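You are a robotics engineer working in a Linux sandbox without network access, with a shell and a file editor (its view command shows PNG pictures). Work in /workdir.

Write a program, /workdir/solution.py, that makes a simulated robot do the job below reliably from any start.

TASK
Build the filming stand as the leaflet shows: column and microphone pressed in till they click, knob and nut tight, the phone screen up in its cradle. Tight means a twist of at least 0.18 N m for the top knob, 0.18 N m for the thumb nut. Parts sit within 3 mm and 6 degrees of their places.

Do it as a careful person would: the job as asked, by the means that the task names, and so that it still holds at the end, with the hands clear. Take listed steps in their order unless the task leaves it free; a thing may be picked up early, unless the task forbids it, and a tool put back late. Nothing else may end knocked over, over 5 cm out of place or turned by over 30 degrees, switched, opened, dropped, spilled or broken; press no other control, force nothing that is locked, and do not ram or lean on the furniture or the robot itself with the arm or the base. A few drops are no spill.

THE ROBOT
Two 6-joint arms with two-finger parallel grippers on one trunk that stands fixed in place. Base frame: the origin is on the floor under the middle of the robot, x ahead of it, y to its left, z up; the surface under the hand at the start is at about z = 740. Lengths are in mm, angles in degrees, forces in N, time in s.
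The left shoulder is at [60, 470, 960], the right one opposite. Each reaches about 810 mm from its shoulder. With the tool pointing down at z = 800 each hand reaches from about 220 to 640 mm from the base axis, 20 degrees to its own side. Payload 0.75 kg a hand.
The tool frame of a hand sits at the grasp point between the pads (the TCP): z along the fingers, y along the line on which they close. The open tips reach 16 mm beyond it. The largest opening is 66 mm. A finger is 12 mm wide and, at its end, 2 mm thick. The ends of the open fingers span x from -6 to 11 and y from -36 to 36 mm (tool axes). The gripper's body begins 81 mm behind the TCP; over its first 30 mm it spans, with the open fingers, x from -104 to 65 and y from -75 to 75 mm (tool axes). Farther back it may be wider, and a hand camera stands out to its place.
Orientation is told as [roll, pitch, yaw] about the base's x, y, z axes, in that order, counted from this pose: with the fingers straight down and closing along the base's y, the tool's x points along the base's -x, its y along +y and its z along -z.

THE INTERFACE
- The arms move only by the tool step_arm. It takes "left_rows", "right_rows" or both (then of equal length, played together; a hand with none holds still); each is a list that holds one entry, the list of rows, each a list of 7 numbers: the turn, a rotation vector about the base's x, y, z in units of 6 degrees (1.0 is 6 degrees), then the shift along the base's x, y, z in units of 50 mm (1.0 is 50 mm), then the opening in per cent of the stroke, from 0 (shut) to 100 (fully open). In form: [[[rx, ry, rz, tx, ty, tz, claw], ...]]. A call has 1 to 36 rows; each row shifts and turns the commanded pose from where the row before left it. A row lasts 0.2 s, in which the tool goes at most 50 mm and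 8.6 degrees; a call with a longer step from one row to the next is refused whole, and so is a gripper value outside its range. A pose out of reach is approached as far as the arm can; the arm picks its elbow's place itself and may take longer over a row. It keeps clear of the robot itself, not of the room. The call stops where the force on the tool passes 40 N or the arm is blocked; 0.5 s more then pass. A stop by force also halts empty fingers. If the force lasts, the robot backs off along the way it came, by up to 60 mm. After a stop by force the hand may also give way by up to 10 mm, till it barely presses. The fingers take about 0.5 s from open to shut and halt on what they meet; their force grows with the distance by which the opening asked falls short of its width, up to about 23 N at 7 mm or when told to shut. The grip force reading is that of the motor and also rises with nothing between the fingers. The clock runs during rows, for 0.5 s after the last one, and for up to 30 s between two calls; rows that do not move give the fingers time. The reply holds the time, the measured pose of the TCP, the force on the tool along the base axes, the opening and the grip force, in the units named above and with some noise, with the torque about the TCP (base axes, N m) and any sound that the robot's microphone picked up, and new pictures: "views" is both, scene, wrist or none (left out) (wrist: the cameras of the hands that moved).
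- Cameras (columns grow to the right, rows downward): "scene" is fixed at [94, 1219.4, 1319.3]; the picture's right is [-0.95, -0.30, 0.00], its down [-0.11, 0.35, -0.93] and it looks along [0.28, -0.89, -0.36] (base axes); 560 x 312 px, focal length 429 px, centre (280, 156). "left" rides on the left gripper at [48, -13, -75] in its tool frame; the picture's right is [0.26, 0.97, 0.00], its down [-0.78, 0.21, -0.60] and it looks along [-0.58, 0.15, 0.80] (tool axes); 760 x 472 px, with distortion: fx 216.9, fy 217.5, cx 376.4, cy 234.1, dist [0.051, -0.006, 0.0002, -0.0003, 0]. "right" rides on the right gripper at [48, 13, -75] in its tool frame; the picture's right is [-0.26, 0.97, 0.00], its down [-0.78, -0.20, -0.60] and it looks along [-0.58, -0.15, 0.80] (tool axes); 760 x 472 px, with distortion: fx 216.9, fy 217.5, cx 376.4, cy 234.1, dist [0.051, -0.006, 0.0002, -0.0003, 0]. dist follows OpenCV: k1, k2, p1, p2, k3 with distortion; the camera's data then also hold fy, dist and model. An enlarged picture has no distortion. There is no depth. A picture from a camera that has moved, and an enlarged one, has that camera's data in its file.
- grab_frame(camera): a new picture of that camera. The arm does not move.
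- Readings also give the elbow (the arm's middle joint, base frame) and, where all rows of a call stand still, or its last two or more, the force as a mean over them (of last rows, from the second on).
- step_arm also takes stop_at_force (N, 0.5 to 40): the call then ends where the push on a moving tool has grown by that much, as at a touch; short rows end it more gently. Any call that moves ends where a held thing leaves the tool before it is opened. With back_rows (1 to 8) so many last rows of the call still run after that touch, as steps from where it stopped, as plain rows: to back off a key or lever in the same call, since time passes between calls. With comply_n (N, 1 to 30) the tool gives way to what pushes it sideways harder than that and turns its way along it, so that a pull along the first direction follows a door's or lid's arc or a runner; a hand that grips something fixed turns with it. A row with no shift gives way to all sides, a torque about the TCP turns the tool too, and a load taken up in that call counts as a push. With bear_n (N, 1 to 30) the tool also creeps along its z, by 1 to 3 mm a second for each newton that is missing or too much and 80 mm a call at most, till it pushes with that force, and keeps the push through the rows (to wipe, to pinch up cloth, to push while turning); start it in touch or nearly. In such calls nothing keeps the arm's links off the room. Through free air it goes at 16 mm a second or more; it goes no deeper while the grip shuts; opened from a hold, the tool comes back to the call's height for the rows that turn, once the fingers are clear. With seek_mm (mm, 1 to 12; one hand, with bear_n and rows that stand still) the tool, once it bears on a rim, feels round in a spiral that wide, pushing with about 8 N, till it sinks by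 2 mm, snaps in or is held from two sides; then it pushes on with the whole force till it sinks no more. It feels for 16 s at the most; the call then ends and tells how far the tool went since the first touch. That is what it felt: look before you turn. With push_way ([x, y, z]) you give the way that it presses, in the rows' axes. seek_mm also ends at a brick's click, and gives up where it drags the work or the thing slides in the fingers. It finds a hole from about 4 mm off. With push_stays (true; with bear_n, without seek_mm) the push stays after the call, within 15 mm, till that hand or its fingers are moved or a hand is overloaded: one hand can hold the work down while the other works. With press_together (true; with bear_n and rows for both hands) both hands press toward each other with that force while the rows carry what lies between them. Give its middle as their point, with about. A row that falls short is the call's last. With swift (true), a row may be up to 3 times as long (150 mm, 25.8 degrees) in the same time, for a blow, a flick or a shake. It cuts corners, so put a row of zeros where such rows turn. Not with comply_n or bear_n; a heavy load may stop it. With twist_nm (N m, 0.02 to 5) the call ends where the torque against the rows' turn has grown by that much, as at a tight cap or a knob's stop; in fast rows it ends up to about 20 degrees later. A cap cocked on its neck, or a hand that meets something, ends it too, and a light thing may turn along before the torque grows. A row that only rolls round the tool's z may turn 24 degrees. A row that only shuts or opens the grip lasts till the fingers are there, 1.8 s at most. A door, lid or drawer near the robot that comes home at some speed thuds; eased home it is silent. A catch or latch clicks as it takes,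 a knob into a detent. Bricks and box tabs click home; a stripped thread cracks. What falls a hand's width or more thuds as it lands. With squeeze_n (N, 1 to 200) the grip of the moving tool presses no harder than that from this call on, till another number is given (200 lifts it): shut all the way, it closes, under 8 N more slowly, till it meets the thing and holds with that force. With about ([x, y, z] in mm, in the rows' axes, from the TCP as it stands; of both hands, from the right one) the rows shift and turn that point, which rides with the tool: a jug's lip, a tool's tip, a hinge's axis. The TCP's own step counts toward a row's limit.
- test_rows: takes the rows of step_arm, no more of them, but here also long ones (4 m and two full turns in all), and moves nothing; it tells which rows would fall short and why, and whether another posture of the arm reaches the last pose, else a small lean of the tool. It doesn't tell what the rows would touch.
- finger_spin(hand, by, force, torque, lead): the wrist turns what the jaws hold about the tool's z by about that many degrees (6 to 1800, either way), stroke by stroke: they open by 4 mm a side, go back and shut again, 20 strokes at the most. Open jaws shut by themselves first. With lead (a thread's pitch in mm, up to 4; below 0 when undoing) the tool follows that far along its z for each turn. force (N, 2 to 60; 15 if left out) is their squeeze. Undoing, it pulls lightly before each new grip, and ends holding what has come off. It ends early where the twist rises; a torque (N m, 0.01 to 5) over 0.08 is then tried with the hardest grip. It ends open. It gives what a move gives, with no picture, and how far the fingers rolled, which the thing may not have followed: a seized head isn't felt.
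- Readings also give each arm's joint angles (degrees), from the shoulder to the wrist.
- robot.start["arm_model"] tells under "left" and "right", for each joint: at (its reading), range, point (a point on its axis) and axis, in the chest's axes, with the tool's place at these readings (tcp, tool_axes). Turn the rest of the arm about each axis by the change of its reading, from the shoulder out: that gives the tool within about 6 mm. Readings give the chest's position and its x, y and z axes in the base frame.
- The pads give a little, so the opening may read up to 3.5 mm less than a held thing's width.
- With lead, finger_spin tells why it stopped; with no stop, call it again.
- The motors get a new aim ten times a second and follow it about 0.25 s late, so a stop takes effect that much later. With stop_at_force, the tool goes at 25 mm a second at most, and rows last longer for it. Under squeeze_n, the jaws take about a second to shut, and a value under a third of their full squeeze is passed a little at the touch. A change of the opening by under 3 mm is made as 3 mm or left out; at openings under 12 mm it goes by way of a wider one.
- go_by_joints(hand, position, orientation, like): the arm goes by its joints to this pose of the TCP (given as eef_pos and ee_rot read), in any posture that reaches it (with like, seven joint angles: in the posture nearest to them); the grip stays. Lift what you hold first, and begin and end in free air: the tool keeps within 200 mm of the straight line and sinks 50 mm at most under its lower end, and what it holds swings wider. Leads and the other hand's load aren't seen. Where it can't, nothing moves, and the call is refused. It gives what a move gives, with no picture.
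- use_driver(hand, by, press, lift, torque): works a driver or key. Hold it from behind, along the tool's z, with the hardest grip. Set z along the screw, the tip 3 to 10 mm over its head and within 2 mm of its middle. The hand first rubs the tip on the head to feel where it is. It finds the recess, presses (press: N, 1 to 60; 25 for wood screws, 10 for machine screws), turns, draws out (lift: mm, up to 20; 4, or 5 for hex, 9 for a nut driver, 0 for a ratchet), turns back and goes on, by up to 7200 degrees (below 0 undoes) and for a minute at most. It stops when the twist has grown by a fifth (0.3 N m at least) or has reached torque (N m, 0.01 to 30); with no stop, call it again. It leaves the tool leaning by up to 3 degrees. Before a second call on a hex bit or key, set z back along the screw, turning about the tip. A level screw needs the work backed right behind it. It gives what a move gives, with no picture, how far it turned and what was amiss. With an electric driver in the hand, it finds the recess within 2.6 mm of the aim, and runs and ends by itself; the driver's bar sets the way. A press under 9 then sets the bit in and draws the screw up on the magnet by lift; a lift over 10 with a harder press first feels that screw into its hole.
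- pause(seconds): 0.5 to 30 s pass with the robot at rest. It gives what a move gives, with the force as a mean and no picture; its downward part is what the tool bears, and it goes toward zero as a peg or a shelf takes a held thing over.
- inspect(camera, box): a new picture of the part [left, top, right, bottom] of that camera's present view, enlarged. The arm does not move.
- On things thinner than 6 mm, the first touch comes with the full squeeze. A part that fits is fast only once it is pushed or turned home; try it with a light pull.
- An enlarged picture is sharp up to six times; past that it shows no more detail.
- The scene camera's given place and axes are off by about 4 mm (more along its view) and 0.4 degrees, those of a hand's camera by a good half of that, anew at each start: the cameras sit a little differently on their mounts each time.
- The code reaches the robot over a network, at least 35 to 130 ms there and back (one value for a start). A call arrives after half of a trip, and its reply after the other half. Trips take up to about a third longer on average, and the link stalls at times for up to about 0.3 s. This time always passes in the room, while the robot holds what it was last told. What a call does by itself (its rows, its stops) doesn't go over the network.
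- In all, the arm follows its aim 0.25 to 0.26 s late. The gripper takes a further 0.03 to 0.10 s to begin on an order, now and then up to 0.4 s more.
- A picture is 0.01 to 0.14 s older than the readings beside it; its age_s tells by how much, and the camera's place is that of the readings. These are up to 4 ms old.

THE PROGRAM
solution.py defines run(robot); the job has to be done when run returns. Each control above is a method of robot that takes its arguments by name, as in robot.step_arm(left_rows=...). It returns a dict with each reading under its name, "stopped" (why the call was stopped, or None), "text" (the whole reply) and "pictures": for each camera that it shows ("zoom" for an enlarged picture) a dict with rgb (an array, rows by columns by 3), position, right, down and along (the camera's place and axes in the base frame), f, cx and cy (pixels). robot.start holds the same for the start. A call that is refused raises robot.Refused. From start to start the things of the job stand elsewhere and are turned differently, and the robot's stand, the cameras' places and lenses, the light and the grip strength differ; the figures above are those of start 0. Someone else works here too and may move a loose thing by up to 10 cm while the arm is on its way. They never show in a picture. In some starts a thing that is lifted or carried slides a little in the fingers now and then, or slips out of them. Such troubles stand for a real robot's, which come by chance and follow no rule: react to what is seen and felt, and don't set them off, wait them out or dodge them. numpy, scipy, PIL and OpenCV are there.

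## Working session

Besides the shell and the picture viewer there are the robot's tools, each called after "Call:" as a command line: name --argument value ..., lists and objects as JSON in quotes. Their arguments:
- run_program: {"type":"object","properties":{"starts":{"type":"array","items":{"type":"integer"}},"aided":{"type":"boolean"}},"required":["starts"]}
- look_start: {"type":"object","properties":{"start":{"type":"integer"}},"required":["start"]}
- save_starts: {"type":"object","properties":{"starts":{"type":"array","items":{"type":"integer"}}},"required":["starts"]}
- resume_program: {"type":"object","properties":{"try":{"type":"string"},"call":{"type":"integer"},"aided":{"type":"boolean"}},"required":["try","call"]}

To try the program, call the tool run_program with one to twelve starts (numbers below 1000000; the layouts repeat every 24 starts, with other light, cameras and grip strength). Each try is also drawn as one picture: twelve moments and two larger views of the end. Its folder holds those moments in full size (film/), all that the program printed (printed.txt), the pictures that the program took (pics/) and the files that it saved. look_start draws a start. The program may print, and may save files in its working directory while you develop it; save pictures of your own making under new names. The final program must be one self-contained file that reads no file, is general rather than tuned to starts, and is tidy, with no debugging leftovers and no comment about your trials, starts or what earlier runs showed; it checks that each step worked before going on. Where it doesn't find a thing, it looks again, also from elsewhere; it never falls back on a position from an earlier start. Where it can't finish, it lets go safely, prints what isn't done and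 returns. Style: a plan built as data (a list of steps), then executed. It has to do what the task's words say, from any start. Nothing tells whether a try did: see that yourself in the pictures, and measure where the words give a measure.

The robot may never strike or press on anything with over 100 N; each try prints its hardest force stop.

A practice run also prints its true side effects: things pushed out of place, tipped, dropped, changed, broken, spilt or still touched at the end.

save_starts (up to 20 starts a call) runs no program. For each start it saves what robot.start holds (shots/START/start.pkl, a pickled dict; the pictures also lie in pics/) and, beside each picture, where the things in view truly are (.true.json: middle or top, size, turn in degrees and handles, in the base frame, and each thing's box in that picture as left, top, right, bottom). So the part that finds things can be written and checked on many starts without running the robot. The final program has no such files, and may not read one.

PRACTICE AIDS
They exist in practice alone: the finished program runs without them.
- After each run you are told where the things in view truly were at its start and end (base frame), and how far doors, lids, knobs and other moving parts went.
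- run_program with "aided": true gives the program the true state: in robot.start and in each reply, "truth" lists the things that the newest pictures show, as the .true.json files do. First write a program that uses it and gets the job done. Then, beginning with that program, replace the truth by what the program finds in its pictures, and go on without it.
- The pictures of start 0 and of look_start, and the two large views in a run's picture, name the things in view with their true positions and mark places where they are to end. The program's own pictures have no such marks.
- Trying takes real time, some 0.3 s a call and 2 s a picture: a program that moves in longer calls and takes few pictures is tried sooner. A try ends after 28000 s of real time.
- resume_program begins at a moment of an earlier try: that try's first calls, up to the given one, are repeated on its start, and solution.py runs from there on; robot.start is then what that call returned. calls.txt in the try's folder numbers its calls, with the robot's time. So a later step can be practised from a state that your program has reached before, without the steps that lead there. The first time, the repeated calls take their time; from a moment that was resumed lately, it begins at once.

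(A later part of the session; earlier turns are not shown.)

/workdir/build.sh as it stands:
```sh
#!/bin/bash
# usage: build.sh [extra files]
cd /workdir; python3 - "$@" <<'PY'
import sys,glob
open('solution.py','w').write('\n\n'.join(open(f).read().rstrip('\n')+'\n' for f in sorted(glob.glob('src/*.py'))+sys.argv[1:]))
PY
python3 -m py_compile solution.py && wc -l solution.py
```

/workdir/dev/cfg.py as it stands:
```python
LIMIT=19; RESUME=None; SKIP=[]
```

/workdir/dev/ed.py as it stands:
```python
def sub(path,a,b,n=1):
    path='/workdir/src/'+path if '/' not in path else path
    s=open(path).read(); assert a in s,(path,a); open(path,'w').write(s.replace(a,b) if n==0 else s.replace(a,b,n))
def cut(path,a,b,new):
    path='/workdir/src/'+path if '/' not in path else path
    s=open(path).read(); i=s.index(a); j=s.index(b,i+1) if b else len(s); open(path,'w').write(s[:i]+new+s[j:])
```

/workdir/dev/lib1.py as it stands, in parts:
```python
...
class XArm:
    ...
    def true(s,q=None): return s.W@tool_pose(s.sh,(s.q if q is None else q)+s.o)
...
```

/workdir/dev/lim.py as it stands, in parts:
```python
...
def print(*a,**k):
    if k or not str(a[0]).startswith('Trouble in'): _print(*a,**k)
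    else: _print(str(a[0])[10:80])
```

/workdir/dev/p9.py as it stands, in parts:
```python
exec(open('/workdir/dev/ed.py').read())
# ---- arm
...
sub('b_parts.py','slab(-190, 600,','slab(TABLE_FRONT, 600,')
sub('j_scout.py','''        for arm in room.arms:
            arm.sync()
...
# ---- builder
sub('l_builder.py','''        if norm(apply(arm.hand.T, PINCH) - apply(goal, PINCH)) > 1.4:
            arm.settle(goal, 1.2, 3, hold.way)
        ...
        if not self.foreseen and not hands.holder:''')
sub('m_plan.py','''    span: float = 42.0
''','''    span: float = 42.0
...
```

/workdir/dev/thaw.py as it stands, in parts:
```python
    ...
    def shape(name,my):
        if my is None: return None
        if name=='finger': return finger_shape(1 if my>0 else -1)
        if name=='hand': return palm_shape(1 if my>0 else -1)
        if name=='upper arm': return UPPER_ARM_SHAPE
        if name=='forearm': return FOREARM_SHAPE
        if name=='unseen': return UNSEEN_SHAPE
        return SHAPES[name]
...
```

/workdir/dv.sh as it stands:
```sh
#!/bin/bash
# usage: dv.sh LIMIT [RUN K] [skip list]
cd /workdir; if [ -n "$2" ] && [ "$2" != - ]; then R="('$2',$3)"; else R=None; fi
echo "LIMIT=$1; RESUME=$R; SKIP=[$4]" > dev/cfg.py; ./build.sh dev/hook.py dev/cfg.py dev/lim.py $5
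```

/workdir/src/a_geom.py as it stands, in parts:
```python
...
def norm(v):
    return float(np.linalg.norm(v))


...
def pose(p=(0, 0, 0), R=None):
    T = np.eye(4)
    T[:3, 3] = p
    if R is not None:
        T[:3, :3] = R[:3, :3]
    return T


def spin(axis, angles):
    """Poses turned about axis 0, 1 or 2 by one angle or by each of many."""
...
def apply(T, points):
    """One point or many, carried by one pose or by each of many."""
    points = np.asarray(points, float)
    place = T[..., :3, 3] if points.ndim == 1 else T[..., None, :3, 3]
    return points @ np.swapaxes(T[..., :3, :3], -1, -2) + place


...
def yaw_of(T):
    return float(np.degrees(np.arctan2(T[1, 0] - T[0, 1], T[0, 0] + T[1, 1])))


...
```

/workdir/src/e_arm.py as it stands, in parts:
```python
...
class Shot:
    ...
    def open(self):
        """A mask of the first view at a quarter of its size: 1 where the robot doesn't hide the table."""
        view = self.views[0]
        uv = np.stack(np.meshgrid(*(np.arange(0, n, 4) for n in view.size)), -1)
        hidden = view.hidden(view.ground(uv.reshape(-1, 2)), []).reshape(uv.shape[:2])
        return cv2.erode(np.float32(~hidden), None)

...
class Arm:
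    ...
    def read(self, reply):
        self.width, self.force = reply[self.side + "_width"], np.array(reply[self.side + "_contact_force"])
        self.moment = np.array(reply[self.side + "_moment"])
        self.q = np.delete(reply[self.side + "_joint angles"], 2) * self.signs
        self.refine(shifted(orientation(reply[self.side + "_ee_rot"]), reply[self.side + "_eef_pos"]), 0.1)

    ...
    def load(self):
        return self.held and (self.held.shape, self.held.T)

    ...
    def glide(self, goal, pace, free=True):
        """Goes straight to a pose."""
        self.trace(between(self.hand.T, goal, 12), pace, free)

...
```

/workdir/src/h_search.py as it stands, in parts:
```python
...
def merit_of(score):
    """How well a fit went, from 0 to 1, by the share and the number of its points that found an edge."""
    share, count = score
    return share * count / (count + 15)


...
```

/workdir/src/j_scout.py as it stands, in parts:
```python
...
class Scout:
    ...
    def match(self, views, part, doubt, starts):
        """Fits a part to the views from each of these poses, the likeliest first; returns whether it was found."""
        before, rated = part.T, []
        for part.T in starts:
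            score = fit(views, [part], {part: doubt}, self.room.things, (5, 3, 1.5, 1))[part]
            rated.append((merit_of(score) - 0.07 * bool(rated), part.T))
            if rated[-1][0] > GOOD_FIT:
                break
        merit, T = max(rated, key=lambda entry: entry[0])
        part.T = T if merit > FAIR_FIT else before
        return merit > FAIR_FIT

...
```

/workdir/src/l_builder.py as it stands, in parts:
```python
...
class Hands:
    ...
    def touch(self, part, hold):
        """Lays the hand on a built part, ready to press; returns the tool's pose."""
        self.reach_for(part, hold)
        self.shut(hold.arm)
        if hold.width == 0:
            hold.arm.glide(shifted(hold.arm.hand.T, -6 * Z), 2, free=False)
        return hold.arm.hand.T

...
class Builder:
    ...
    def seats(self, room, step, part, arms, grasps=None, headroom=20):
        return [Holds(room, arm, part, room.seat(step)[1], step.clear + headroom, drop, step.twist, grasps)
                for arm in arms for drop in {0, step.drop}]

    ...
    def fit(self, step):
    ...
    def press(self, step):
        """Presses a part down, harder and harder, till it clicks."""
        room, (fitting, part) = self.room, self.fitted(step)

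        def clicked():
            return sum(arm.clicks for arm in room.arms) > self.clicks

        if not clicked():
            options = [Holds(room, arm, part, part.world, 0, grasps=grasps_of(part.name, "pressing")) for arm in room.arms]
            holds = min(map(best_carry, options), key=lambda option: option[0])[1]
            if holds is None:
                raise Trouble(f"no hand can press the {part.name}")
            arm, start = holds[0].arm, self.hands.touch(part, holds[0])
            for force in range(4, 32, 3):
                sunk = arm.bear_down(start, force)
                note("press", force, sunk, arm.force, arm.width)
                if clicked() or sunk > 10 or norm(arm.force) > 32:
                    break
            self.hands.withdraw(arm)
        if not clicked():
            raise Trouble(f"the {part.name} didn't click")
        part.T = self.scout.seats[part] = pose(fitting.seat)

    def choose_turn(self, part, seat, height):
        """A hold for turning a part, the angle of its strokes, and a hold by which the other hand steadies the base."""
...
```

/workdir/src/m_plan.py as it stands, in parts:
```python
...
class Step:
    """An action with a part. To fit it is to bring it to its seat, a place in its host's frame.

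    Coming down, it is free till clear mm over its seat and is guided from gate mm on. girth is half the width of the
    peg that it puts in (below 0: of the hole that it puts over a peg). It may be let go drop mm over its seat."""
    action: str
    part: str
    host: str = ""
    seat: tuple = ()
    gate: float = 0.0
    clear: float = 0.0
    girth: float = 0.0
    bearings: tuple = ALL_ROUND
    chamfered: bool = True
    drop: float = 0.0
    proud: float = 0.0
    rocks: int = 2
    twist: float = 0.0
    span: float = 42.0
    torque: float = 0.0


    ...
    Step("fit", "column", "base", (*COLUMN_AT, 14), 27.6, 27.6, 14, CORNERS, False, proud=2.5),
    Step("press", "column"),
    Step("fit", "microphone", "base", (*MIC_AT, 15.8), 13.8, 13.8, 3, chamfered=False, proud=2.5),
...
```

```bash
cd /workdir && python3 - <<'P'
exec(open('/workdir/dev/ed.py').read())
sub('l_builder.py','''            arm, start = holds[0].arm, self.hands.touch(part, holds[0])
            for force''','''            arm, start = holds[0].arm, self.hands.touch(part, holds[0])
            if step.lead:
                arm.glide(part.world @ spin(2, 2 * step.lead - yaw_of(part.T)) @ holds[0].grasp, 2, free=False)
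                start = arm.hand.T
            for force''')
sub('l_builder.py','''        part.T = self.scout.seats[part] = pose(fitting.seat)

''','''        part.T = self.scout.seats[part] = pose(fitting.seat, spin(2, step.lead))

''')
sub('m_plan.py','''    torque: float = 0.0
''','''    lead: float = 0.0
    torque: float = 0.0
''')
sub('m_plan.py','Step("press", "column"),','Step("press", "column", lead=1.6),')
sub('j_scout.py','''        for part.T in starts:
            score = fit(views, [part], {part: doubt}, self.room.things, (5, 3, 1.5, 1))[part]
            rated.append((merit_of(score) - 0.07 * bool(rated), part.T))
''','''        for start in starts:
            part.T = start
            score = fit(views, [part], {part: doubt}, self.room.things, (5, 3, 1.5, 1))[part]
            strayed = norm(apply(part.T, part.shape.middle) - apply(start, part.shape.middle))
            rated.append((merit_of(score) - 0.07 * bool(rated) - 0.02 * max(strayed - 5, 0), part.T))
''')
P
cat dev/hook.py; cat dev/lim.py; cat /tmp/s1.txt | tail -n +180 | head -70
```

```text
# ---- dev hooks
import pickle,time,traceback,os
from PIL import Image
np.set_printoptions(precision=2,suppress=True,linewidth=200)
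LOG=open('log.txt','w',buffering=1); DEV=dict(calls=0,t=0,n=0,t0=time.time(),fits=[],views=[])
def note(*a):
    print('%4d %5.0f'%(DEV['calls'],DEV['t']),*['%.2f'%x if isinstance(x,(float,np.floating)) else x for x in a],file=LOG)
class Spy:
    def __init__(s,r): s._r=r; s.start=r.start; s.Refused=r.Refused
    def __getattr__(s,n):
        def f(**k):
            DEV['calls']+=1; r=getattr(s._r,n)(**k); DEV['t']=r.get('time_s',DEV['t']); DEV['r']=r
            if n not in('inspect','grab_frame'):
                import re
                t=[l for l in re.sub(r"(left|right) joints allow a turn about the tool's z of: \[.*?\]|stops so far: \d+, the hardest at \d+ N","",r['text']).split('\n') if l.strip() and not l.startswith(('left_','right_','chest','time_s'))]
                if t: note('  >',*t)
            return r
        return f
def overlay(view,bodies,hiders,gamma=.7):
    im=(255*(view.rgb/255.)**gamma).astype(np.uint8)
    for t in traces_of([view],bodies,hiders,1):
        for q,m in zip(t.misses()[1],t.matched()): cv2.circle(im,(int(q[0]*16),int(q[1]*16)),13,(0,255,0) if m else (255,0,0),-1,cv2.LINE_AA,4)
    return im[::-1,::-1] if view.camera.world[2,1]>0 else im
def freeze(views,bodies,free,hiders,radii,priors):
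    ids={}
    def enc(b):
        if b is None: return None
        if id(b) not in ids:
            ids[id(b)]=[len(ids),None]; ids[id(b)][1]=(b.name,b.T.copy(),enc(b.parent),None if b.shape is None else float(b.shape.hull[:,1].mean()) if b.shape.corners else 0)
        return ids[id(b)][0]
    d=dict(views=[(cv2.imencode('.png',v.rgb)[1],v.f,v.centre,v.k,enc(v.camera),[enc(b) for b in v.blinders]) for v in views],bodies=[enc(b) for b in bodies],free={enc(b):s for b,s in free.items()},hiders=[enc(b) for b in hiders],radii=radii,priors={enc(b):T for b,T in (priors or {}).items()})
    d['nodes']=dict(ids.values()); return d
_fit=fit
def record(who,frozen,views,bodies,hiders,before,r):
    DEV['n']+=1; os.makedirs('fits',exist_ok=True); pickle.dump(frozen,open('fits/%03d.pkl'%DEV['n'],'wb'))
    note('fit%03d'%DEV['n'],who,' '.join('%s %.2f/%d'%(b.name[:6],*s) for b,s in r.items() if s[1] or len(r)<2),'|',' '.join('%s%s'%(b.name[:6],gap(T,b.T).round(1)) for b,T in before.items() if np.abs(gap(T,b.T)).max()>.6))
    if views:
        ims=[overlay(v,bodies,hiders) for v in views]; h=min(i.shape[0] for i in ims)
        Image.fromarray(np.hstack([i[:h] for i in ims])).save('fits/%03d.jpg'%DEV['n'],quality=85)
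def fit(views,bodies,free,hiders,radii=(4,2,1),priors=None):
    import sys
    who=sys._getframe(1).f_code.co_name; DEV['tries']=DEV.get('tries',0)+1
    if who in('rate','calibrate_on_mat','match'): return _fit(views,bodies,free,hiders,radii,priors)
    before={b:b.T for b in free}; frozen=freeze(views,bodies,free,hiders,radii,priors)
    r=_fit(views,bodies,free,hiders,radii,priors); record(who,frozen,views,bodies,hiders,before,r)
    return r
_match=Scout.match
def match(s,views,part,doubt,starts):
    import sys
    before={part:part.T}; frozen=freeze(views,[part],{part:doubt},s.room.things,(5,3,1.5,1),None); DEV['tries']=0
    found=_match(s,views,part,doubt,starts)
    record('%s x%d %s'%(sys._getframe(1).f_code.co_name,DEV['tries'],'' if found else 'LOST'),frozen,views,[part],s.room.things,before,_fit(views,[part],{},s.room.things,(1,)))
    return found
Scout.match=match
def desc(h):
    T=h.arm.frames(h.postures[0])[-1]; return '%s%.0f%s%s az%.0f c%.0f'%(h.arm.side[0],180-tilt_of(T),'u' if T[2,0]<0 else '^','d' if h.drop else '',np.degrees(np.arctan2(T[1,2],T[0,2])),h.cost)
def spy(cls,name,show):
    f=getattr(cls,name)
    def g(*a,**k):
        r=f(*a,**k); note(name,*show(r,*a,**k)); return r
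    setattr(cls,name,g)
spy(Builder,'choose',lambda r,s,step,*a,**k:('=====',step.part,r[0].place.round(),desc(r[1][0]),'|',desc(r[1][1]),apply(r[1][0].grasp,PINCH).round(),r[2]))
spy(Arm,'grip',lambda r,s,o:(o,s.width))
spy(Scout,'survey',lambda r,s:[a.errors.round(1) for a in s.room.arms])
spy(Scout,'seek',lambda r,s,shots:['stock_up',r,' '.join('%s%s'%(b.name[:5],b.place.round().astype(int)) for b in s.room.things)])
_init=Trouble.__init__
def _tinit(s,*a): _init(s,*a); note('TROUBLE',*a)
Trouble.__init__=_tinit
_run=run
def run(robot):
    try: _run(Spy(robot))
    except Exception: traceback.print_exc(file=LOG); print(traceback.format_exc()[-300:])
    note('real',time.time()-DEV['t0'],'cpu',time.process_time())

def save_state(b,name):
    B=b.room.things; ix=lambda x: None if x is None else B.index(x) if x in B else -1-[a.hand for a in b.room.arms].index(x)
    pickle.dump(dict(start=DEV['start'],calls=DEV['calls'],arms=[{k:getattr(a,k) for k in('told_root','errors','fixes','trim','aim','opening')}|dict(held=ix(a.held),lagstate=(a.lag.terms,a.lag.doubt)) for a in b.room.arms],
        things=[(x.name,x.T,ix(x.parent)) for x in B],built=[ix(x) for x in b.room.built],seats={ix(x):T for x,T in b.scout.seats.items()},foreseen=b.foreseen,clicks=sum(a.clicks for a in b.room.arms)-b.clicks),open(name,'wb'))
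def load_state(robot,path):
    d=pickle.load(open(path,'rb')); now=robot.start; robot.start=DEV['start']=d['start']; b=Builder(robot); DEV['calls']=d['calls']
    B=b.room.things=[Body(n,SHAPES[n],T) for n,T,_ in d['things']]; ob=lambda i: None if i is None else B[i] if i>=0 else b.room.arms[-1-i].hand
    for x,(_,_,p) in zip(B,d['things']): x.parent=ob(p)
    b.room.built=[B[i] for i in d['built']]; b.scout.seats={B[i]:T for i,T in d['seats'].items()}
    for a,s in zip(b.room.arms,d['arms']):
        a.__dict__.update({k:v for k,v in s.items() if k!='lag'}); a.lag.terms,a.lag.doubt=s.get('lagstate',(a.lag.terms,a.lag.doubt)); a.held=ob(s['held']); a.calibrate(); a.trim=s['trim']; a.read(now)
    b.placed=dict(zip([s for s in PLAN if s.action=='fit'],b.room.built[1:])); b.foreseen=d.get('foreseen',True); b.clicks=-d.get('clicks',0)
    if 'foreseen' not in d:
        B.append(Body('leaflet',SHAPES['leaflet'],pose((181,110,0))))
        for s,x in b.placed.items(): x.T=b.scout.seats[x]=pose(s.seat)
    b.room.locate_stand(); return b
def truth(arm,names=('top knob','stand base','thumb nut')):
    DEV['k']=DEV.get('k',0)+1
    if not DEV['start'].get('truth') or DEV['k']%3: return ''
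    T=arm.robot.grab_frame(camera=arm.side).get('truth') or []
    T=T['things'] if isinstance(T,dict) else T
    return [(t['name'][:9],t['centre'],t['yaw'],t['tilt']) for t in T if t['name'] in names]
SENDS=open('sends.pkl','wb')
_send=Arm.send
def _logged_send(s,aims,*a,**k):
    import sys
    f=sys._getframe(1); names=[]
    while f and len(names)<4: names.append(f.f_code.co_name); f=f.f_back
    rec=dict(side=s.side,aim0=s.aim.copy(),q0=s.q.copy(),aims=np.array(aims),held=s.held and s.held.name,who=names,tag=DEV.get('tag'),lag=s.lag.terms.copy())
    try: _send(s,aims,*a,**k)
    finally:
        pickle.dump(rec|dict(q=s.q.copy(),aim=s.aim.copy(),force=s.force,moment=DEV['r'][s.side+'_moment'],call=DEV['calls'],t=DEV['t']),SENDS); SENDS.flush()
Arm.send=_logged_send
_seek=Scout.seek
def seek(s,shots):
    import fcntl,gc,resource
    with open('/tmp/seek%d.lock'%(os.getpid()%2),'a') as f:
        fcntl.flock(f,fcntl.LOCK_EX); r=_seek(s,shots); View.level.cache_clear(); gc.collect()
    note('rss',resource.getrusage(0).ru_maxrss//1024); return r
Scout.seek=seek
def log_truth(robot,k):
    if DEV['start'].get('truth'): pickle.dump([robot.grab_frame(camera=c).get('truth') for c in ('scene','right','left')[:1+2*(k==19)]],open('truth_%d.pkl'%k,'wb'))
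def _run(robot):
    DEV['start']=dict(robot.start)
    if RESUME: builder=load_state(robot,'/workdir/runs/%s/state_%d.pkl'%RESUME)
    else: builder=Builder(robot); builder.scout.survey()
    try:
        for k in range(RESUME[1] if RESUME else 0,LIMIT):
            save_state(builder,'state_%d.pkl'%k); note('STATE',k,'real',int(time.time()-DEV['t0']))
            if k not in SKIP: builder.carry_out(PLAN[k])
            if k in(1,8,10,15,16): log_truth(robot,k)
        save_state(builder,'state_%d.pkl'%LIMIT); note('STATE',LIMIT)
    except Trouble as e: print('GAVE UP',e); builder.retire(); return
    if LIMIT==len(PLAN): builder.retire(); print('DONE'); log_truth(robot,19)
_print=print
def print(*a,**k):
    if k or not str(a[0]).startswith('Trouble in'): _print(*a,**k)
    else: _print(str(a[0])[10:80])
    sim 273 s, 169 calls, cpu 44 s
== 032_start16@-453,95
    short spacer [-100.  200.    0.] r30u az90 c26 | r30ud az-0 c38 [-0.  0. 43.]  0s
    yoke [ 82. 261.  -0.] l35u az-81 c7 | l35u az-60 c13 [ -0. -58.   9.] via [-70. -69.  12.] 2s
    boom [-12. 270.   0.] l15u az88 c9 | l15u az30 c3 [-20.   0.   9.] via [-73. 170.  -0.] 3s
    TURN r30u az5 c20 75 l60u az-30 c0 [-58.  20.  22.] 6.9
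    weight [  10. -155.    0.] r40^ az91 c6 | r40^ az10 c2 [0. 0. 9.]  8s
    weight [ 146. -147.   -0.] r20u az11 c10 | r20u az70 c4 [ 0. -0.  9.] via [ 120. -280.    0.] 7s
    TURN r50u az-10 c37 50 l60u az-30 c0 [-58.  20.  22.] 10.2
    sim 1644 s, 994 calls, cpu 43 s
== 032_start21@-403,-5
    ASIDE long spacer 4.0 inf [-60. 480.  -6.]
    TURN r45u az5 c23 75 l45^ az-10 c0 [-22.  20.  22.] 6.9
    lamp [ -48. -387.    0.] r30u az92 c0 | r30u az60 c0 [-0.  0. 38.] via [-120.  120.    0.] 2s
    TURN r50u az5 c69 75 l45^ az-10 c0 [-22.  20.  22.] 10.2
    sim 1585 s, 904 calls, cpu 39 s
== 031_start7@-453,45
    ASIDE short spacer 47.5 inf [-60. 120.   0.]
    long spacer [-86. 284.   0.] l80u az-87 c68 | l80u az-90 c9 [ 0.  0. 64.]  0s
    boom [  2. 344.  -1.] l25^ az-77 c14 | l25^ az-135 c6 [0. 0. 9.] via [-76. 174.  -0.] 3s
    TURN r45u az-5 c23 75 l45^ az-10 c0 [-22.  20.  22.] 6.9
    TURN r50u az10 c60 50 l45^ az-10 c0 [-22.  20.  22.] 10.2
    sim 1674 s, 979 calls, cpu 33 s
== 032_start16@-453,95
    short spacer [-100.  200.    0.] r30u az90 c26 | r30ud az-0 c38 [-0.  0. 43.]  0s
    yoke [ 82. 261.  -0.] l35u az-81 c7 | l35u az-60 c13 [ -0. -58.   9.] via [-70. -69.  12.] 2s
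    boom [-12. 270.   0.] l15u az88 c9 | l15u az30 c3 [-20.   0.   9.] via [-73. 170.  -0.] 3s
    TURN r30u az5 c20 75 l60u az-30 c0 [-58.  20.  22.] 6.9
    weight [  10. -155.    0.] r40^ az91 c6 | r40^ az10 c2 [0. 0. 9.]  8s
    weight [ 146. -147.   -0.] r20u az11 c10 | r20u az70 c4 [ 0. -0.  9.] via [ 120. -280.    0.] 7s
    TURN r50u az-10 c37 50 l60u az-30 c0 [-58.  20.  22.] 10.2
    sim 1644 s, 994 calls, cpu 45 s
== 031_start1@-453,-5
Trouble in 'fit long spacer': no hand can bring the long spacer to its place
    STOCK
Trouble in 'fit long spacer': no hand can bring the long spacer to its place
    STOCK
Trouble in 'fit long spacer': no hand can bring the long spacer to its place
    STOCK
Trouble in 'fit long spacer': no hand can bring the long spacer to its place
    STOCK
Trouble in 'fit long spacer': no hand can bring the long spacer to its place
    STOCK
Trouble in 'fit long spacer': no hand can bring the long spacer to its place
    GAVE UP 'fit long spacer' failed again and again
    sim 241 s, 152 calls, cpu 50 s
== 032_start11@-453,145
    ASIDE short spacer 4.0 inf [-120.  120.    0.]
    ASIDE long spacer 36.2 inf [120. -80.   0.]
    yoke [112. 262.   0.] l35^ az0 c7 | l35^ az-15 c18 [-25.  96.   9.] via [-45.  18.  12.] 2s
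    boom [-12. 270.   0.] l1^ az-3 c13 | l0^ az119 c17 [-40.   0.   9.] via [-73. 170.  -0.] 2s
    TURN r30u az-15 c20 75 l45^ az-30 c1 [-58.  55.  22.] 6.9
    TURN r45u az-25 c44 75 l45^ az-30 c1 [-58.  55.  22.] 10.2
    cradle [-131.  298.    0.] l15^ az117 c8 | l15^ az-90 c9 [-0.  0.  8.] via [-120.  160.    0.] 6s
    sim 1601 s, 950 calls, cpu 48 s
== 031_start3@-403,95
    ASIDE long spacer 4.0 inf [120.   0.   0.]
    microphone [ 122. -319.   10.] r15u az89 c21 | r22u az-100 c0 [ 0. -0. 56.] via [ 126. -484.   -1.] 3s
    boom [-12. 343.   0.] l35^ az86 c9 | l35^ az30 c9 [-20.   0.   9.] via [-43. 170.  -0.] 3s
    TURN r30u az15 c21 75 l30^ az-30 c0 [-58.  20.  22.] 6.9
    TURN r40u az-15 c48 75 l30^ az-30 c0 [-58.  20.  22.] 10.2
    sim 1538 s, 920 calls, cpu 38 s
== 032_start22@-503,145
    column [155. -39.  16.] r33u az15 c23 | r32u az-48 c14 [-4. -2. 78.] via [ 132. -483.   10.] 5s
    yoke [112. 262.   0.] l35^ az0 c6 | l35^ az-15 c135 [-25.  96.   9.] via [-45.  18.  12.] 1s
    boom [-12. 270.   0.] l45u az-89 c12 | l45u az-90 c14 [20.  0.  9.] via [-73.  75.  12.] 3s
    TURN r35u az-5 c22 75 l60u az-30 c16 [-58.  55.  22.] 6.9
    TURN r45u az-0 c42 50 l60u az-30 c16 [-58.  55.  22.] 10.2
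    cradle [-100.  315.   -0.] l5u az88 c5 | l5u az-120 c4 [-0.  0.  8.] via [-120.  200.    0.] 4s
    sim 1648 s, 1015 calls, cpu 33 s
```

```bash
cd /workdir && ./dv.sh 19 && df -h /workdir | tail -1 && free -m && du -sh runs; ps aux | grep mock | head -3
```

```text
2789 solution.py
/dev/vda        252G  8.8G   73G  11% /
               total        used        free      shared  buff/cache   available
Mem:            3984         390        3449          13         384        3593
Swap:              0           0           0
7.4G	runs
agent    13634  0.0  0.0   4320  2644 ?        S    18:39   0:00 grep mock
```

Call:
save_starts --starts '[240,241,244,999989]'

```text
shots/240: start.pkl, pics/000_scene.true.json, pics/000_right.true.json, pics/000_left.true.json
shots/241: start.pkl, pics/000_scene.true.json, pics/000_right.true.json, pics/000_left.true.json
shots/244: start.pkl, pics/000_scene.true.json, pics/000_right.true.json, pics/000_left.true.json
shots/999989: start.pkl, pics/000_scene.true.json, pics/000_right.true.json, pics/000_left.true.json
```

```bash
cd /workdir && python3 - <<'P'
import json,pickle
for a,b in ((0,240),(1,241),(4,244),(5,999989)):
    for s in (a,b):
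        T=json.load(open(f'shots/{s}/pics/000_scene.true.json'))
        T=T['things'] if isinstance(T,dict) else T
        st=pickle.load(open(f'shots/{s}/start.pkl','rb'))
        print(s,' '.join('%s%s'%(t['name'][:6],[round(v) for v in t.get('centre',t.get('top'))[:2]]) for t in T[:9]), st['left_eef_pos'], st['pictures']['scene']['position'])
P
```

```text
0 short [423, 122] long s[383, 22] lamp y[625, 328] spot l[634, -249] spot l[630, -358] camera[503, 255] thick [544, -369] counte[503, -154] counte[551, -256] [334.1, 113.0, 1017.1] [  94.  1219.4 1319.3]
240 short [423, 122] long s[383, 22] lamp y[625, 328] spot l[634, -249] spot l[630, -358] camera[503, 255] thick [544, -369] counte[503, -154] counte[551, -256] [393.5, 136.6, 959.7] [ 274.3  909.6 1235.9]
1 short [319, 32] long s[591, -98] lamp y[548, 117] spot l[608, -306] spot l[532, -475] camera[453, 105] thick [588, -446] counte[315, -517] counte[450, -446] [286.6, 34.8, 1044.2] [ 236.   722.2 1106. ]
241 short [319, 32] long s[591, -98] lamp y[548, 117] spot l[608, -306] spot l[532, -475] camera[453, 105] thick [588, -446] counte[315, -517] counte[450, -446] [351.4, -10.5, 958.0] [  51.   998.6 1299.8]
4 short [334, 139] long s[443, 343] lamp y[585, 303] spot l[584, -289] spot l[534, -433] camera[453, 205] thick [514, -342] counte[518, -203] counte[512, -290] [348.8, 50.1, 1017.2] [-142.4 1140.5 1372.9]
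244 short [334, 139] long s[443, 343] lamp y[585, 303] spot l[584, -289] spot l[534, -433] camera[453, 205] thick [514, -342] counte[518, -203] counte[512, -290] [348.9, 46.3, 978.9] [ 204.6  948.2 1107.3]
5 short [374, 70] long s[366, -52] lamp y[579, 403] spot l[601, -178] spot l[533, -265] camera[503, 305] thick [637, -327] counte[525, -100] counte[525, -175] [339.2, 96.2, 1030.7] [ 262.2  943.4 1283.6]
999989 short [374, 70] long s[366, -52] lamp y[579, 403] spot l[601, -178] spot l[533, -265] camera[503, 305] thick [637, -327] counte[525, -100] counte[525, -175] [277.3, 79.6, 1082.9] [-225.2 -475.5 1281.6]
```

Call:
save_starts --starts '[300,301,302,303,304,305,306,307,308,309,310,311,312,313,314,315,316,317,318,319]'

```text
shots/300: start.pkl, pics/000_scene.true.json, pics/000_right.true.json, pics/000_left.true.json
shots/301: start.pkl, pics/000_scene.true.json, pics/000_right.true.json, pics/000_left.true.json
shots/302: start.pkl, pics/000_scene.true.json, pics/000_right.true.json, pics/000_left.true.json
shots/303: start.pkl, pics/000_scene.true.json, pics/000_right.true.json, pics/000_left.true.json
shots/304: start.pkl, pics/000_scene.true.json, pics/000_right.true.json, pics/000_left.true.json
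shots/305: start.pkl, pics/000_scene.true.json, pics/000_right.true.json, pics/000_left.true.json
shots/306: start.pkl, pics/000_scene.true.json, pics/000_right.true.json, pics/000_left.true.json
shots/307: start.pkl, pics/000_scene.true.json, pics/000_right.true.json, pics/000_left.true.json
shots/308: start.pkl, pics/000_scene.true.json, pics/000_right.true.json, pics/000_left.true.json
shots/309: start.pkl, pics/000_scene.true.json, pics/000_right.true.json, pics/000_left.true.json
shots/310: start.pkl, pics/000_scene.true.json, pics/000_right.true.json, pics/000_left.true.json
shots/311: start.pkl, pics/000_scene.true.json, pics/000_right.true.json, pics/000_left.true.json
shots/312: start.pkl, pics/000_scene.true.json, pics/000_right.true.json, pics/000_left.true.json
shots/313: start.pkl, pics/000_scene.true.json, pics/000_right.true.json, pics/000_left.true.json
shots/314: start.pkl, pics/000_scene.true.json, pics/000_right.true.json, pics/000_left.true.json
shots/315: start.pkl, pics/000_scene.true.json, pics/000_right.true.json, pics/000_left.true.json
shots/316: start.pkl, pics/000_scene.true.json, pics/000_right.true.json, pics/000_left.true.json
shots/317: start.pkl, pics/000_scene.true.json, pics/000_right.true.json, pics/000_left.true.json
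shots/318: start.pkl, pics/000_scene.true.json, pics/000_right.true.json, pics/000_left.true.json
shots/319: start.pkl, pics/000_scene.true.json, pics/000_right.true.json, pics/000_left.true.json
```

Call:
save_starts --starts '[320,321,322,323,324,325,326,327,328,329,330,331,332,333,334,335,336,337,338,339]'

```text
shots/320: start.pkl, pics/000_scene.true.json, pics/000_right.true.json, pics/000_left.true.json
shots/321: start.pkl, pics/000_scene.true.json, pics/000_right.true.json, pics/000_left.true.json
shots/322: start.pkl, pics/000_scene.true.json, pics/000_right.true.json, pics/000_left.true.json
shots/323: start.pkl, pics/000_scene.true.json, pics/000_right.true.json, pics/000_left.true.json
shots/324: start.pkl, pics/000_scene.true.json, pics/000_right.true.json, pics/000_left.true.json
shots/325: start.pkl, pics/000_scene.true.json, pics/000_right.true.json, pics/000_left.true.json
shots/326: start.pkl, pics/000_scene.true.json, pics/000_right.true.json, pics/000_left.true.json
shots/327: start.pkl, pics/000_scene.true.json, pics/000_right.true.json, pics/000_left.true.json
shots/328: start.pkl, pics/000_scene.true.json, pics/000_right.true.json, pics/000_left.true.json
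shots/329: start.pkl, pics/000_scene.true.json, pics/000_right.true.json, pics/000_left.true.json
shots/330: start.pkl, pics/000_scene.true.json, pics/000_right.true.json, pics/000_left.true.json
shots/331: start.pkl, pics/000_scene.true.json, pics/000_right.true.json, pics/000_left.true.json
shots/332: start.pkl, pics/000_scene.true.json, pics/000_right.true.json, pics/000_left.true.json
shots/333: start.pkl, pics/000_scene.true.json, pics/000_right.true.json, pics/000_left.true.json
shots/334: start.pkl, pics/000_scene.true.json, pics/000_right.true.json, pics/000_left.true.json
shots/335: start.pkl, pics/000_scene.true.json, pics/000_right.true.json, pics/000_left.true.json
shots/336: start.pkl, pics/000_scene.true.json, pics/000_right.true.json, pics/000_left.true.json
shots/337: start.pkl, pics/000_scene.true.json, pics/000_right.true.json, pics/000_left.true.json
shots/338: start.pkl, pics/000_scene.true.json, pics/000_right.true.json, pics/000_left.true.json
shots/339: start.pkl, pics/000_scene.true.json, pics/000_right.true.json, pics/000_left.true.json
```

```bash
cd /workdir && cat src/f_mat.py src/h_search.py
```

```text
# ---------------------------------------------------------------------------
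# Finding the mat, which gives the world its frame and the arms their calibration
# ---------------------------------------------------------------------------
MAT_OUTLINE, MAT_GRID = Body("mat", mat_shape(False)), Body("mat", mat_shape(True))


def tones(rgb):
    """Brightness, blueness and redness, as logarithms."""
    r, g, b = np.moveaxis(np.log(np.asarray(rgb, np.float32) + 12), -1, 0)
    return np.stack([(r + g + b) / 3, b - r, (r + b) / 2 - g], -1)


def blue_and_wood(view):
    """Which pixels have the colour of the mat, and which that of the table."""
    light, blue, red = np.moveaxis(tones(cv2.GaussianBlur(view.rgb, (0, 0), 1)), -1, 0)
    least = np.interp(view.rgb.max(2), (215, 250), (0.22, 0.06))
    plain = (np.abs(blue) < 1.0) & (np.abs(red) < 0.14) & (light > 3.9)
    return plain & (blue > least), plain & (blue < -least)


def align_with_mat(views, slopes, spread):
    """The unknowns that lay the views' blue pixels on the mat and their wood beside it, and how well they do.

    slopes: for each view, how its camera moves with the unknowns; spread: their covariance."""
    sights, factor = [], np.linalg.cholesky(spread)
    for view, slope in zip(views, slopes):
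        uv = np.stack(np.meshgrid(*(np.arange(2, n, 6) for n in view.size)), -1).reshape(-1, 2)
        blue, wood = (mask[uv[:, 1], uv[:, 0]] for mask in blue_and_wood(view))
        keep = (np.abs(view.ground(uv)[:, :2]) < MAT_HALF + 120).all(1) & (blue | wood)
        sights.append((view.camera.place, view.rays(uv)[keep], blue[keep], slope @ factor))

    def chances(x, softness):
        result = []
        for eye, rays, blue, slope in sights:
            step = slope @ x
            turned, eye = rays @ turn(step[3:]).T, eye + step[:3]
            beyond = np.abs(eye[:2] - turned[:, :2] * (eye[2] / np.minimum(turned[:, 2:], -0.02))) - MAT_HALF
            result.append(0.5 + np.where(blue, -0.47, 0.47) * np.tanh(np.maximum(*beyond.T) / softness))
        return np.concatenate(result)

    x = np.zeros(len(spread))
    for softness in (20, 7, 3):
        x = minimize(lambda x: x @ x / 2 - 0.2 * np.log(chances(x, softness)).sum(), x, method="BFGS",
                     options={"gtol": 0.1, "maxiter": 30}).x
    blue = np.concatenate([sight[2] for sight in sights])
    return factor @ x, float((chances(x, 3)[blue] > 0.5).sum() / (blue.sum() + 30))


def mat_in(picture):
    """The mat's pose in the robot's frame, roughly; None if the picture doesn't show it."""
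    view = View(picture, Body("camera", None, camera_pose(picture)))
    grid = np.stack(np.meshgrid(np.arange(150, 900, 5), np.arange(-800, 800, 5), [MAT_HEIGHT]), -1)[:, :, 0]
    uv = view.project(grid)
    blue = view.sample(blue_and_wood(view)[0].astype(np.float32), uv)
    score = cv2.blur(np.where(view.inside(uv), blue - 0.1, 0), (60, 160), borderType=cv2.BORDER_CONSTANT)
    mat = pose(grid[np.unravel_index(score.argmax(), score.shape)])
    view.camera.T = inv(mat) @ camera_pose(picture)
    lever = np.vstack([np.radians(np.cross(Z, view.camera.place))[:, None], Z[:, None]])
    step, share = align_with_mat([view], [np.eye(6)], np.diag([30, 40, 2, 0.15, 0.15, 0.15]) ** 2 + 9 * lever @ lever.T)
    seen = camera_pose(picture) @ inv(nudged(view.camera.T, step))
    return pose((*seen[:2, 3], MAT_HEIGHT), spin(2, yaw_of(seen))) if share > 0.4 else None


def calibrate_on_mat(arm, shots):
    """Calibrates an arm by the mat's edges and grid; returns how many of its shots agree with the result."""
    for shot in shots:
        shot.camera.T = arm.camera_at(shot.q, arm.errors)
    arm.errors = arm.errors + align_with_mat([shot.views[0] for shot in shots],
                                             [arm.camera_slopes(shot.q) for shot in shots], np.diag(arm.DOUBT ** 2))[0]
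    for radii in ((8, 5, 3, 2, 1), (4, 2, 1)):
        arm.fixes = []
        for shot in shots:
            shot.camera.T = arm.camera_at(shot.q, arm.errors)
            share = fit(shot.views, [MAT_GRID], {shot.camera: [5] * 3 + [1] * 3}, [], radii)[MAT_GRID][0]
            if share > 0.1:
                arm.fixes.append((shot.q, shot.camera.T, 4 * shot.camera.doubt))
        arm.calibrate()
    return sum(norm(gap(arm.camera_at(q, arm.errors), T)[:3]) < 2 for q, T, _ in arm.fixes)
# ---------------------------------------------------------------------------
# Finding parts
# ---------------------------------------------------------------------------
# Each paint's tones against those of the mat: means, then standard deviations
PAINTS = {
    "mat": ((-0.1, 0.0, 0.0), (0.4, 0.08, 0.03)), "wood": ((-0.1, -0.68, -0.03), (0.4, 0.15, 0.035)),
    "pale": ((0.15, -0.3, 0.02), (0.22, 0.08, 0.03)), "dark": ((-0.75, -0.23, 0.04), (0.33, 0.11, 0.03)),
    "orange": ((-0.25, -1.15, 0.03), (0.3, 0.3, 0.06)), "brass": ((-0.25, -0.95, -0.2), (0.3, 0.28, 0.07)),
    "red": ((-0.55, -1.0, 0.4), (0.35, 0.35, 0.16)),
}


def paints_in(view, uv):
    """The chance of each paint at these pixels."""
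    if view.paints is None:
        tone, blue = tones(cv2.GaussianBlur(view.rgb, (0, 0), 0.8)), blue_and_wood(view)[0]
        tone -= np.median(tone[blue], 0) if blue.sum() > 2000 else np.float32((5.2, 0.32, -0.02))
        odds = np.stack([(1 + (((tone - np.float32(mean)) / np.float32(spread)) ** 2).sum(-1) / 8) ** -5.5
                         for mean, spread in PAINTS.values()], -1)
        view.paints = np.uint8(255 * odds / (odds.sum(-1, keepdims=True) + 0.003) + 0.5)
    return view.sample(view.paints, uv) / np.float32(255)


def paint_at(kind, points):
    layers = KINDS[kind][0]
    return np.array([list(PAINTS).index(name) for name in layers])[np.searchsorted(list(layers.values()), points[:, 2])]


def ground_at(points, base=None):
    """The height of what a thing would rest on there."""
    height = np.interp((np.abs(points[..., :2]) - MAT_HALF).max(-1), (0, 25), (0, TABLE_LEVEL))
    if base is None:
        return height
    return np.where(np.abs((points[..., :2] - base.place[:2]) @ base.world[:2, :2]).max(-1) < 84, 11.7, height)


def resting(kind, tilts):
    """The pose in which a part so tilted lies on level ground with its middle over the origin."""
    T, shape = spin(0, tilts[0]) @ spin(1, tilts[1]), SHAPES[kind]
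    return shifted(T, -np.append(apply(T, shape.middle)[:2], apply(T, shape.hull)[:, 2].min()))


def leaning(body):
    """Poses in which the body would lean over the mat's edge, if it lies on that."""
    middle = apply(body.world, body.shape.middle)
    beyond = np.abs(middle[:2]) - MAT_HALF
    if abs(beyond.max()) > body.shape.radius + 3 or body.shape.radius > 50:
        return []
    outward = np.sign(middle) * (X, Y)[beyond.argmax()]
    return [pose(middle - Z, turn(np.cross(Z, outward) * angle)) @ pose(-middle) @ body.world for angle in (12, 25, 40)]


def paint_share(body, views, hiders):
    """How well the body's paints agree with the views."""
    skin, agreement = apply(body.world, body.shape.skin), [[0.0]]
    for view in views:
        shown = view.inside(view.project(skin)) & ~view.hidden(skin, [body] + hiders)
        if shown.any():
            chances = paints_in(view, view.project(skin[shown])[None])[0]
            agreement.append(chances[np.arange(len(chances)), paint_at(body.name, body.shape.skin[shown])])
    return float(np.concatenate(agreement).mean())


def merit_of(score):
    """How well a fit went, from 0 to 1, by the share and the number of its points that found an edge."""
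    share, count = score
    return share * count / (count + 15)


def thinned(count, most):
    return np.linspace(0, count - 1, min(count, most)).astype(int)


class Search:
    """Finds parts in shots: first on plans of the edges and paints that the views agree on, then by a fit."""
    CELL, LAYER = 2.5, 4.0

    def __init__(self, shots, known):
        self.shots, self.known, self.layers = shots, known, {}
        self.base = next((body for body in known if body.name == "base"), None)
        self.grid = np.stack(np.meshgrid(np.arange(-230, 320, self.CELL), np.arange(-600, 600, self.CELL),
                                         indexing="ij"), -1)
        self.ground = ground_at(self.grid, self.base)

    def layer(self, index):
        """At a height over the ground: the edges' direction (its angle doubled), then the chance of each paint."""
        if index not in self.layers:
            points = np.dstack([self.grid, self.ground + index * self.LAYER])
            total, weights = 0, 0.02
            for shot in self.shots:
                view, ray = shot.views[0], shot.camera.place - points
                uv, square = view.project(points), (ray ** 2).sum(-1)
                weight = np.minimum(300 * ray[..., 2].clip(0) / square, 1) ** 3 * view.inside(uv)
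                weight = weight.astype(np.float32) * view.sample(shot.open, uv / 4)
                plan = view.sample(view.level(1), uv)
                gx, gy = (cv2.Sobel(plan, -1, *order) / 4 for order in ((0, 1), (1, 0)))
                xx, yy, xy = (gx * gx).mean(-1), (gy * gy).mean(-1), (gx * gy).mean(-1)
                edges = np.dstack([xx - yy, 2 * xy]) / (xx + yy + 0.1 ** 2)[..., None]
                total = total + weight[..., None] * np.dstack([edges, paints_in(view, uv)])
                weights = weights + weight
            self.layers[index] = np.moveaxis(total / weights[..., None], -1, 0).astype(np.float32, order="C")
        return self.layers[index]

    def guesses(self, kind, T, count):
        """The likeliest poses for a part that rests like T, with their scores."""
        shape, back = SHAPES[kind], inv(T)
        eyes = apply(back, circle(450, 1000, n=6))
        points, tangents, kinds = shape.outline(apply(back, 1000 * Z))
        tangents = tangents @ T[:3, :3].T
        shown = np.mean([~shape.hides(points, eye, -0.35) for eye in eyes], 0) > 0.7
        chosen = np.flatnonzero(shown & (np.abs(tangents[:, 2]) < 0.4) & (kinds == STEP))
        chosen = chosen[thinned(len(chosen), 70)]
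        faces = shape.skin[np.all([~shape.hides(shape.skin, eye, -0.35) for eye in eyes], 0)]
        faces = faces[np.argsort(-cKDTree(points).query(faces)[0].clip(0, 4), kind="stable")[:len(faces) // 2]]
        faces = faces[thinned(len(faces), 20)]
        marks, paints = apply(T, np.vstack([points[chosen], faces])), paint_at(kind, faces)
        layers = [self.layer(index) for index in np.round(marks[:, 2] / self.LAYER).astype(int)]
        tinted = np.mean([layer[2 + paint] for layer, paint in zip(layers[len(chosen):], paints)], 0)
        size = int(shape.radius / self.CELL)
        cells = np.argwhere(cv2.blur(tinted, (size, size)) > 0.06)
        flat, width = cells @ (tinted.shape[1], 1), tinted.shape[1]
        period = KINDS[kind][1] if tilt_of(T) < 5 else 360
        bearings, found = np.degrees(np.arctan2(tangents[chosen, 1], tangents[chosen, 0])), []
        for yaw in np.linspace(0, period, max(1, int(period * shape.radius / 250)), endpoint=False):
            offsets = np.round(apply(spin(2, yaw), marks)[:, :2] / self.CELL).astype(int) @ (width, 1)
            edge, tint = np.zeros((2, len(cells)), np.float32)
            for layer, offset, angle in zip(layers, offsets, np.radians(2 * (bearings + yaw))):
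                for channel, factor in enumerate((np.cos(angle), np.sin(angle))):
                    edge -= np.float32(factor) * layer[channel].take(flat + offset, mode="clip")
            for layer, offset, paint in zip(layers[len(chosen):], offsets[len(chosen):], paints):
                tint += layer[2 + paint].take(flat + offset, mode="clip")
            score = (edge / len(chosen)).clip(0) * (0.15 + tint / len(faces))
            found += [(score[i], *cells[i], yaw) for i in np.argsort(-score)[:150]]
        kept = []
        for score, i, j, yaw in sorted(found, reverse=True):
            if all(np.hypot(i - a, j - b) > 4 or abs(wrap(yaw - c, period or 1)) > 25 for _, a, b, c in kept):
                kept.append((score, i, j, yaw))
                if len(kept) == count:
                    break
        return [(score, shifted(spin(2, yaw), (*self.grid[i, j], self.ground[i, j])) @ T) for score, i, j, yaw in kept]

    def leaflet(self):
        """The leaflet. It stands on the edge, as long as its foot, that has wood before it and paper behind it."""
        across, wood = self.layer(0)[[0, 2 + list(PAINTS).index("wood")]]
        spots = np.stack(np.meshgrid(np.arange(165, 300, 2), np.arange(-150, 250, 10), [0]), -1).reshape(-1, 3)
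        poses = shifted(spin(2, np.arange(-15, 15.5)), spots[:, None]).reshape(-1, 4, 4)

        def along_foot(plan, x):
            points = apply(poses, x * X + np.outer(np.linspace(-200, 200, 21), Y))[..., :2]
            cells = ((points - self.grid[0, 0]) / self.CELL).round().astype(int)
            return plan[cells[..., 0].clip(0, len(plan) - 1), cells[..., 1]].mean(1)

        scores = along_foot(across, 0) + along_foot(wood, -10) - along_foot(wood, 10)
        body = Body("leaflet", SHAPES["leaflet"], poses[scores.argmax()])
        fit([shot.views[0] for shot in self.shots], [body], {body: (4, 8, 0.1, 0.1, 0.3, 1)}, [], (12, 6, 3, 2))
        return body

    def overlaps(self, body):
        core = body.shape.middle + 0.7 * (body.shape.skin - body.shape.middle)
        points = apply(body.world, core)
        return any((other.shape.distance(apply(inv(other.world), points), 1) < -1).mean() > 0.25
                   for other in self.known if not other.name.endswith("rest"))

    def rate(self, body):
        """Fits the body to the nearest shots; returns its merit there."""
        middle = apply(body.world, body.shape.middle)
        shots = [shot for shot in self.shots if shot.sees(middle, self.known)]
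        shots = sorted(shots, key=lambda shot: norm(shot.camera.place - middle))[:5]
        views = [shot.views[int(shot.views[1].inside(shot.views[1].project(middle), 15))] for shot in shots]
        score = fit(views, [body], {body: (4, 4, 3, 4, 4, 4)}, self.known, (6, 4, 2, 1))[body]
        return merit_of(score) * min(1, paint_share(body, views, self.known) / 0.3)

    def find(self, kind, hints=()):
        """The thing of this kind that shows best, or None. hints: poses in which it may well be."""
        usual, *others = [resting(kind, tilts) for tilts in KINDS[kind][2]]
        hints = [*hints, *(body.world @ pose(4 * Z) for body in self.known if body.name == kind + " rest")]
        rated = []

        def best_of(poses, count):
            bodies = [body for body in (Body(kind, SHAPES[kind], T) for T in poses) if not self.overlaps(body)]
            rated.extend((self.rate(body), body) for body in bodies[:count])
            return max(rated, key=lambda entry: entry[0], default=(0, None))

        for rests in ([usual] + [shifted(usual, 11.4 * Z)] * (kind == "phone"), others):
            guesses = sorted((guess for T in rests for guess in self.guesses(kind, T, 12)), key=lambda guess: -guess[0])
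            merit, body = best_of(hints + [T for _, T in guesses], 4 + len(hints))
            if body and merit < 0.7:
                merit, body = best_of(leaning(body), 9)
            if merit > 0.55:
                break
        return body if merit > 0.4 else None
```

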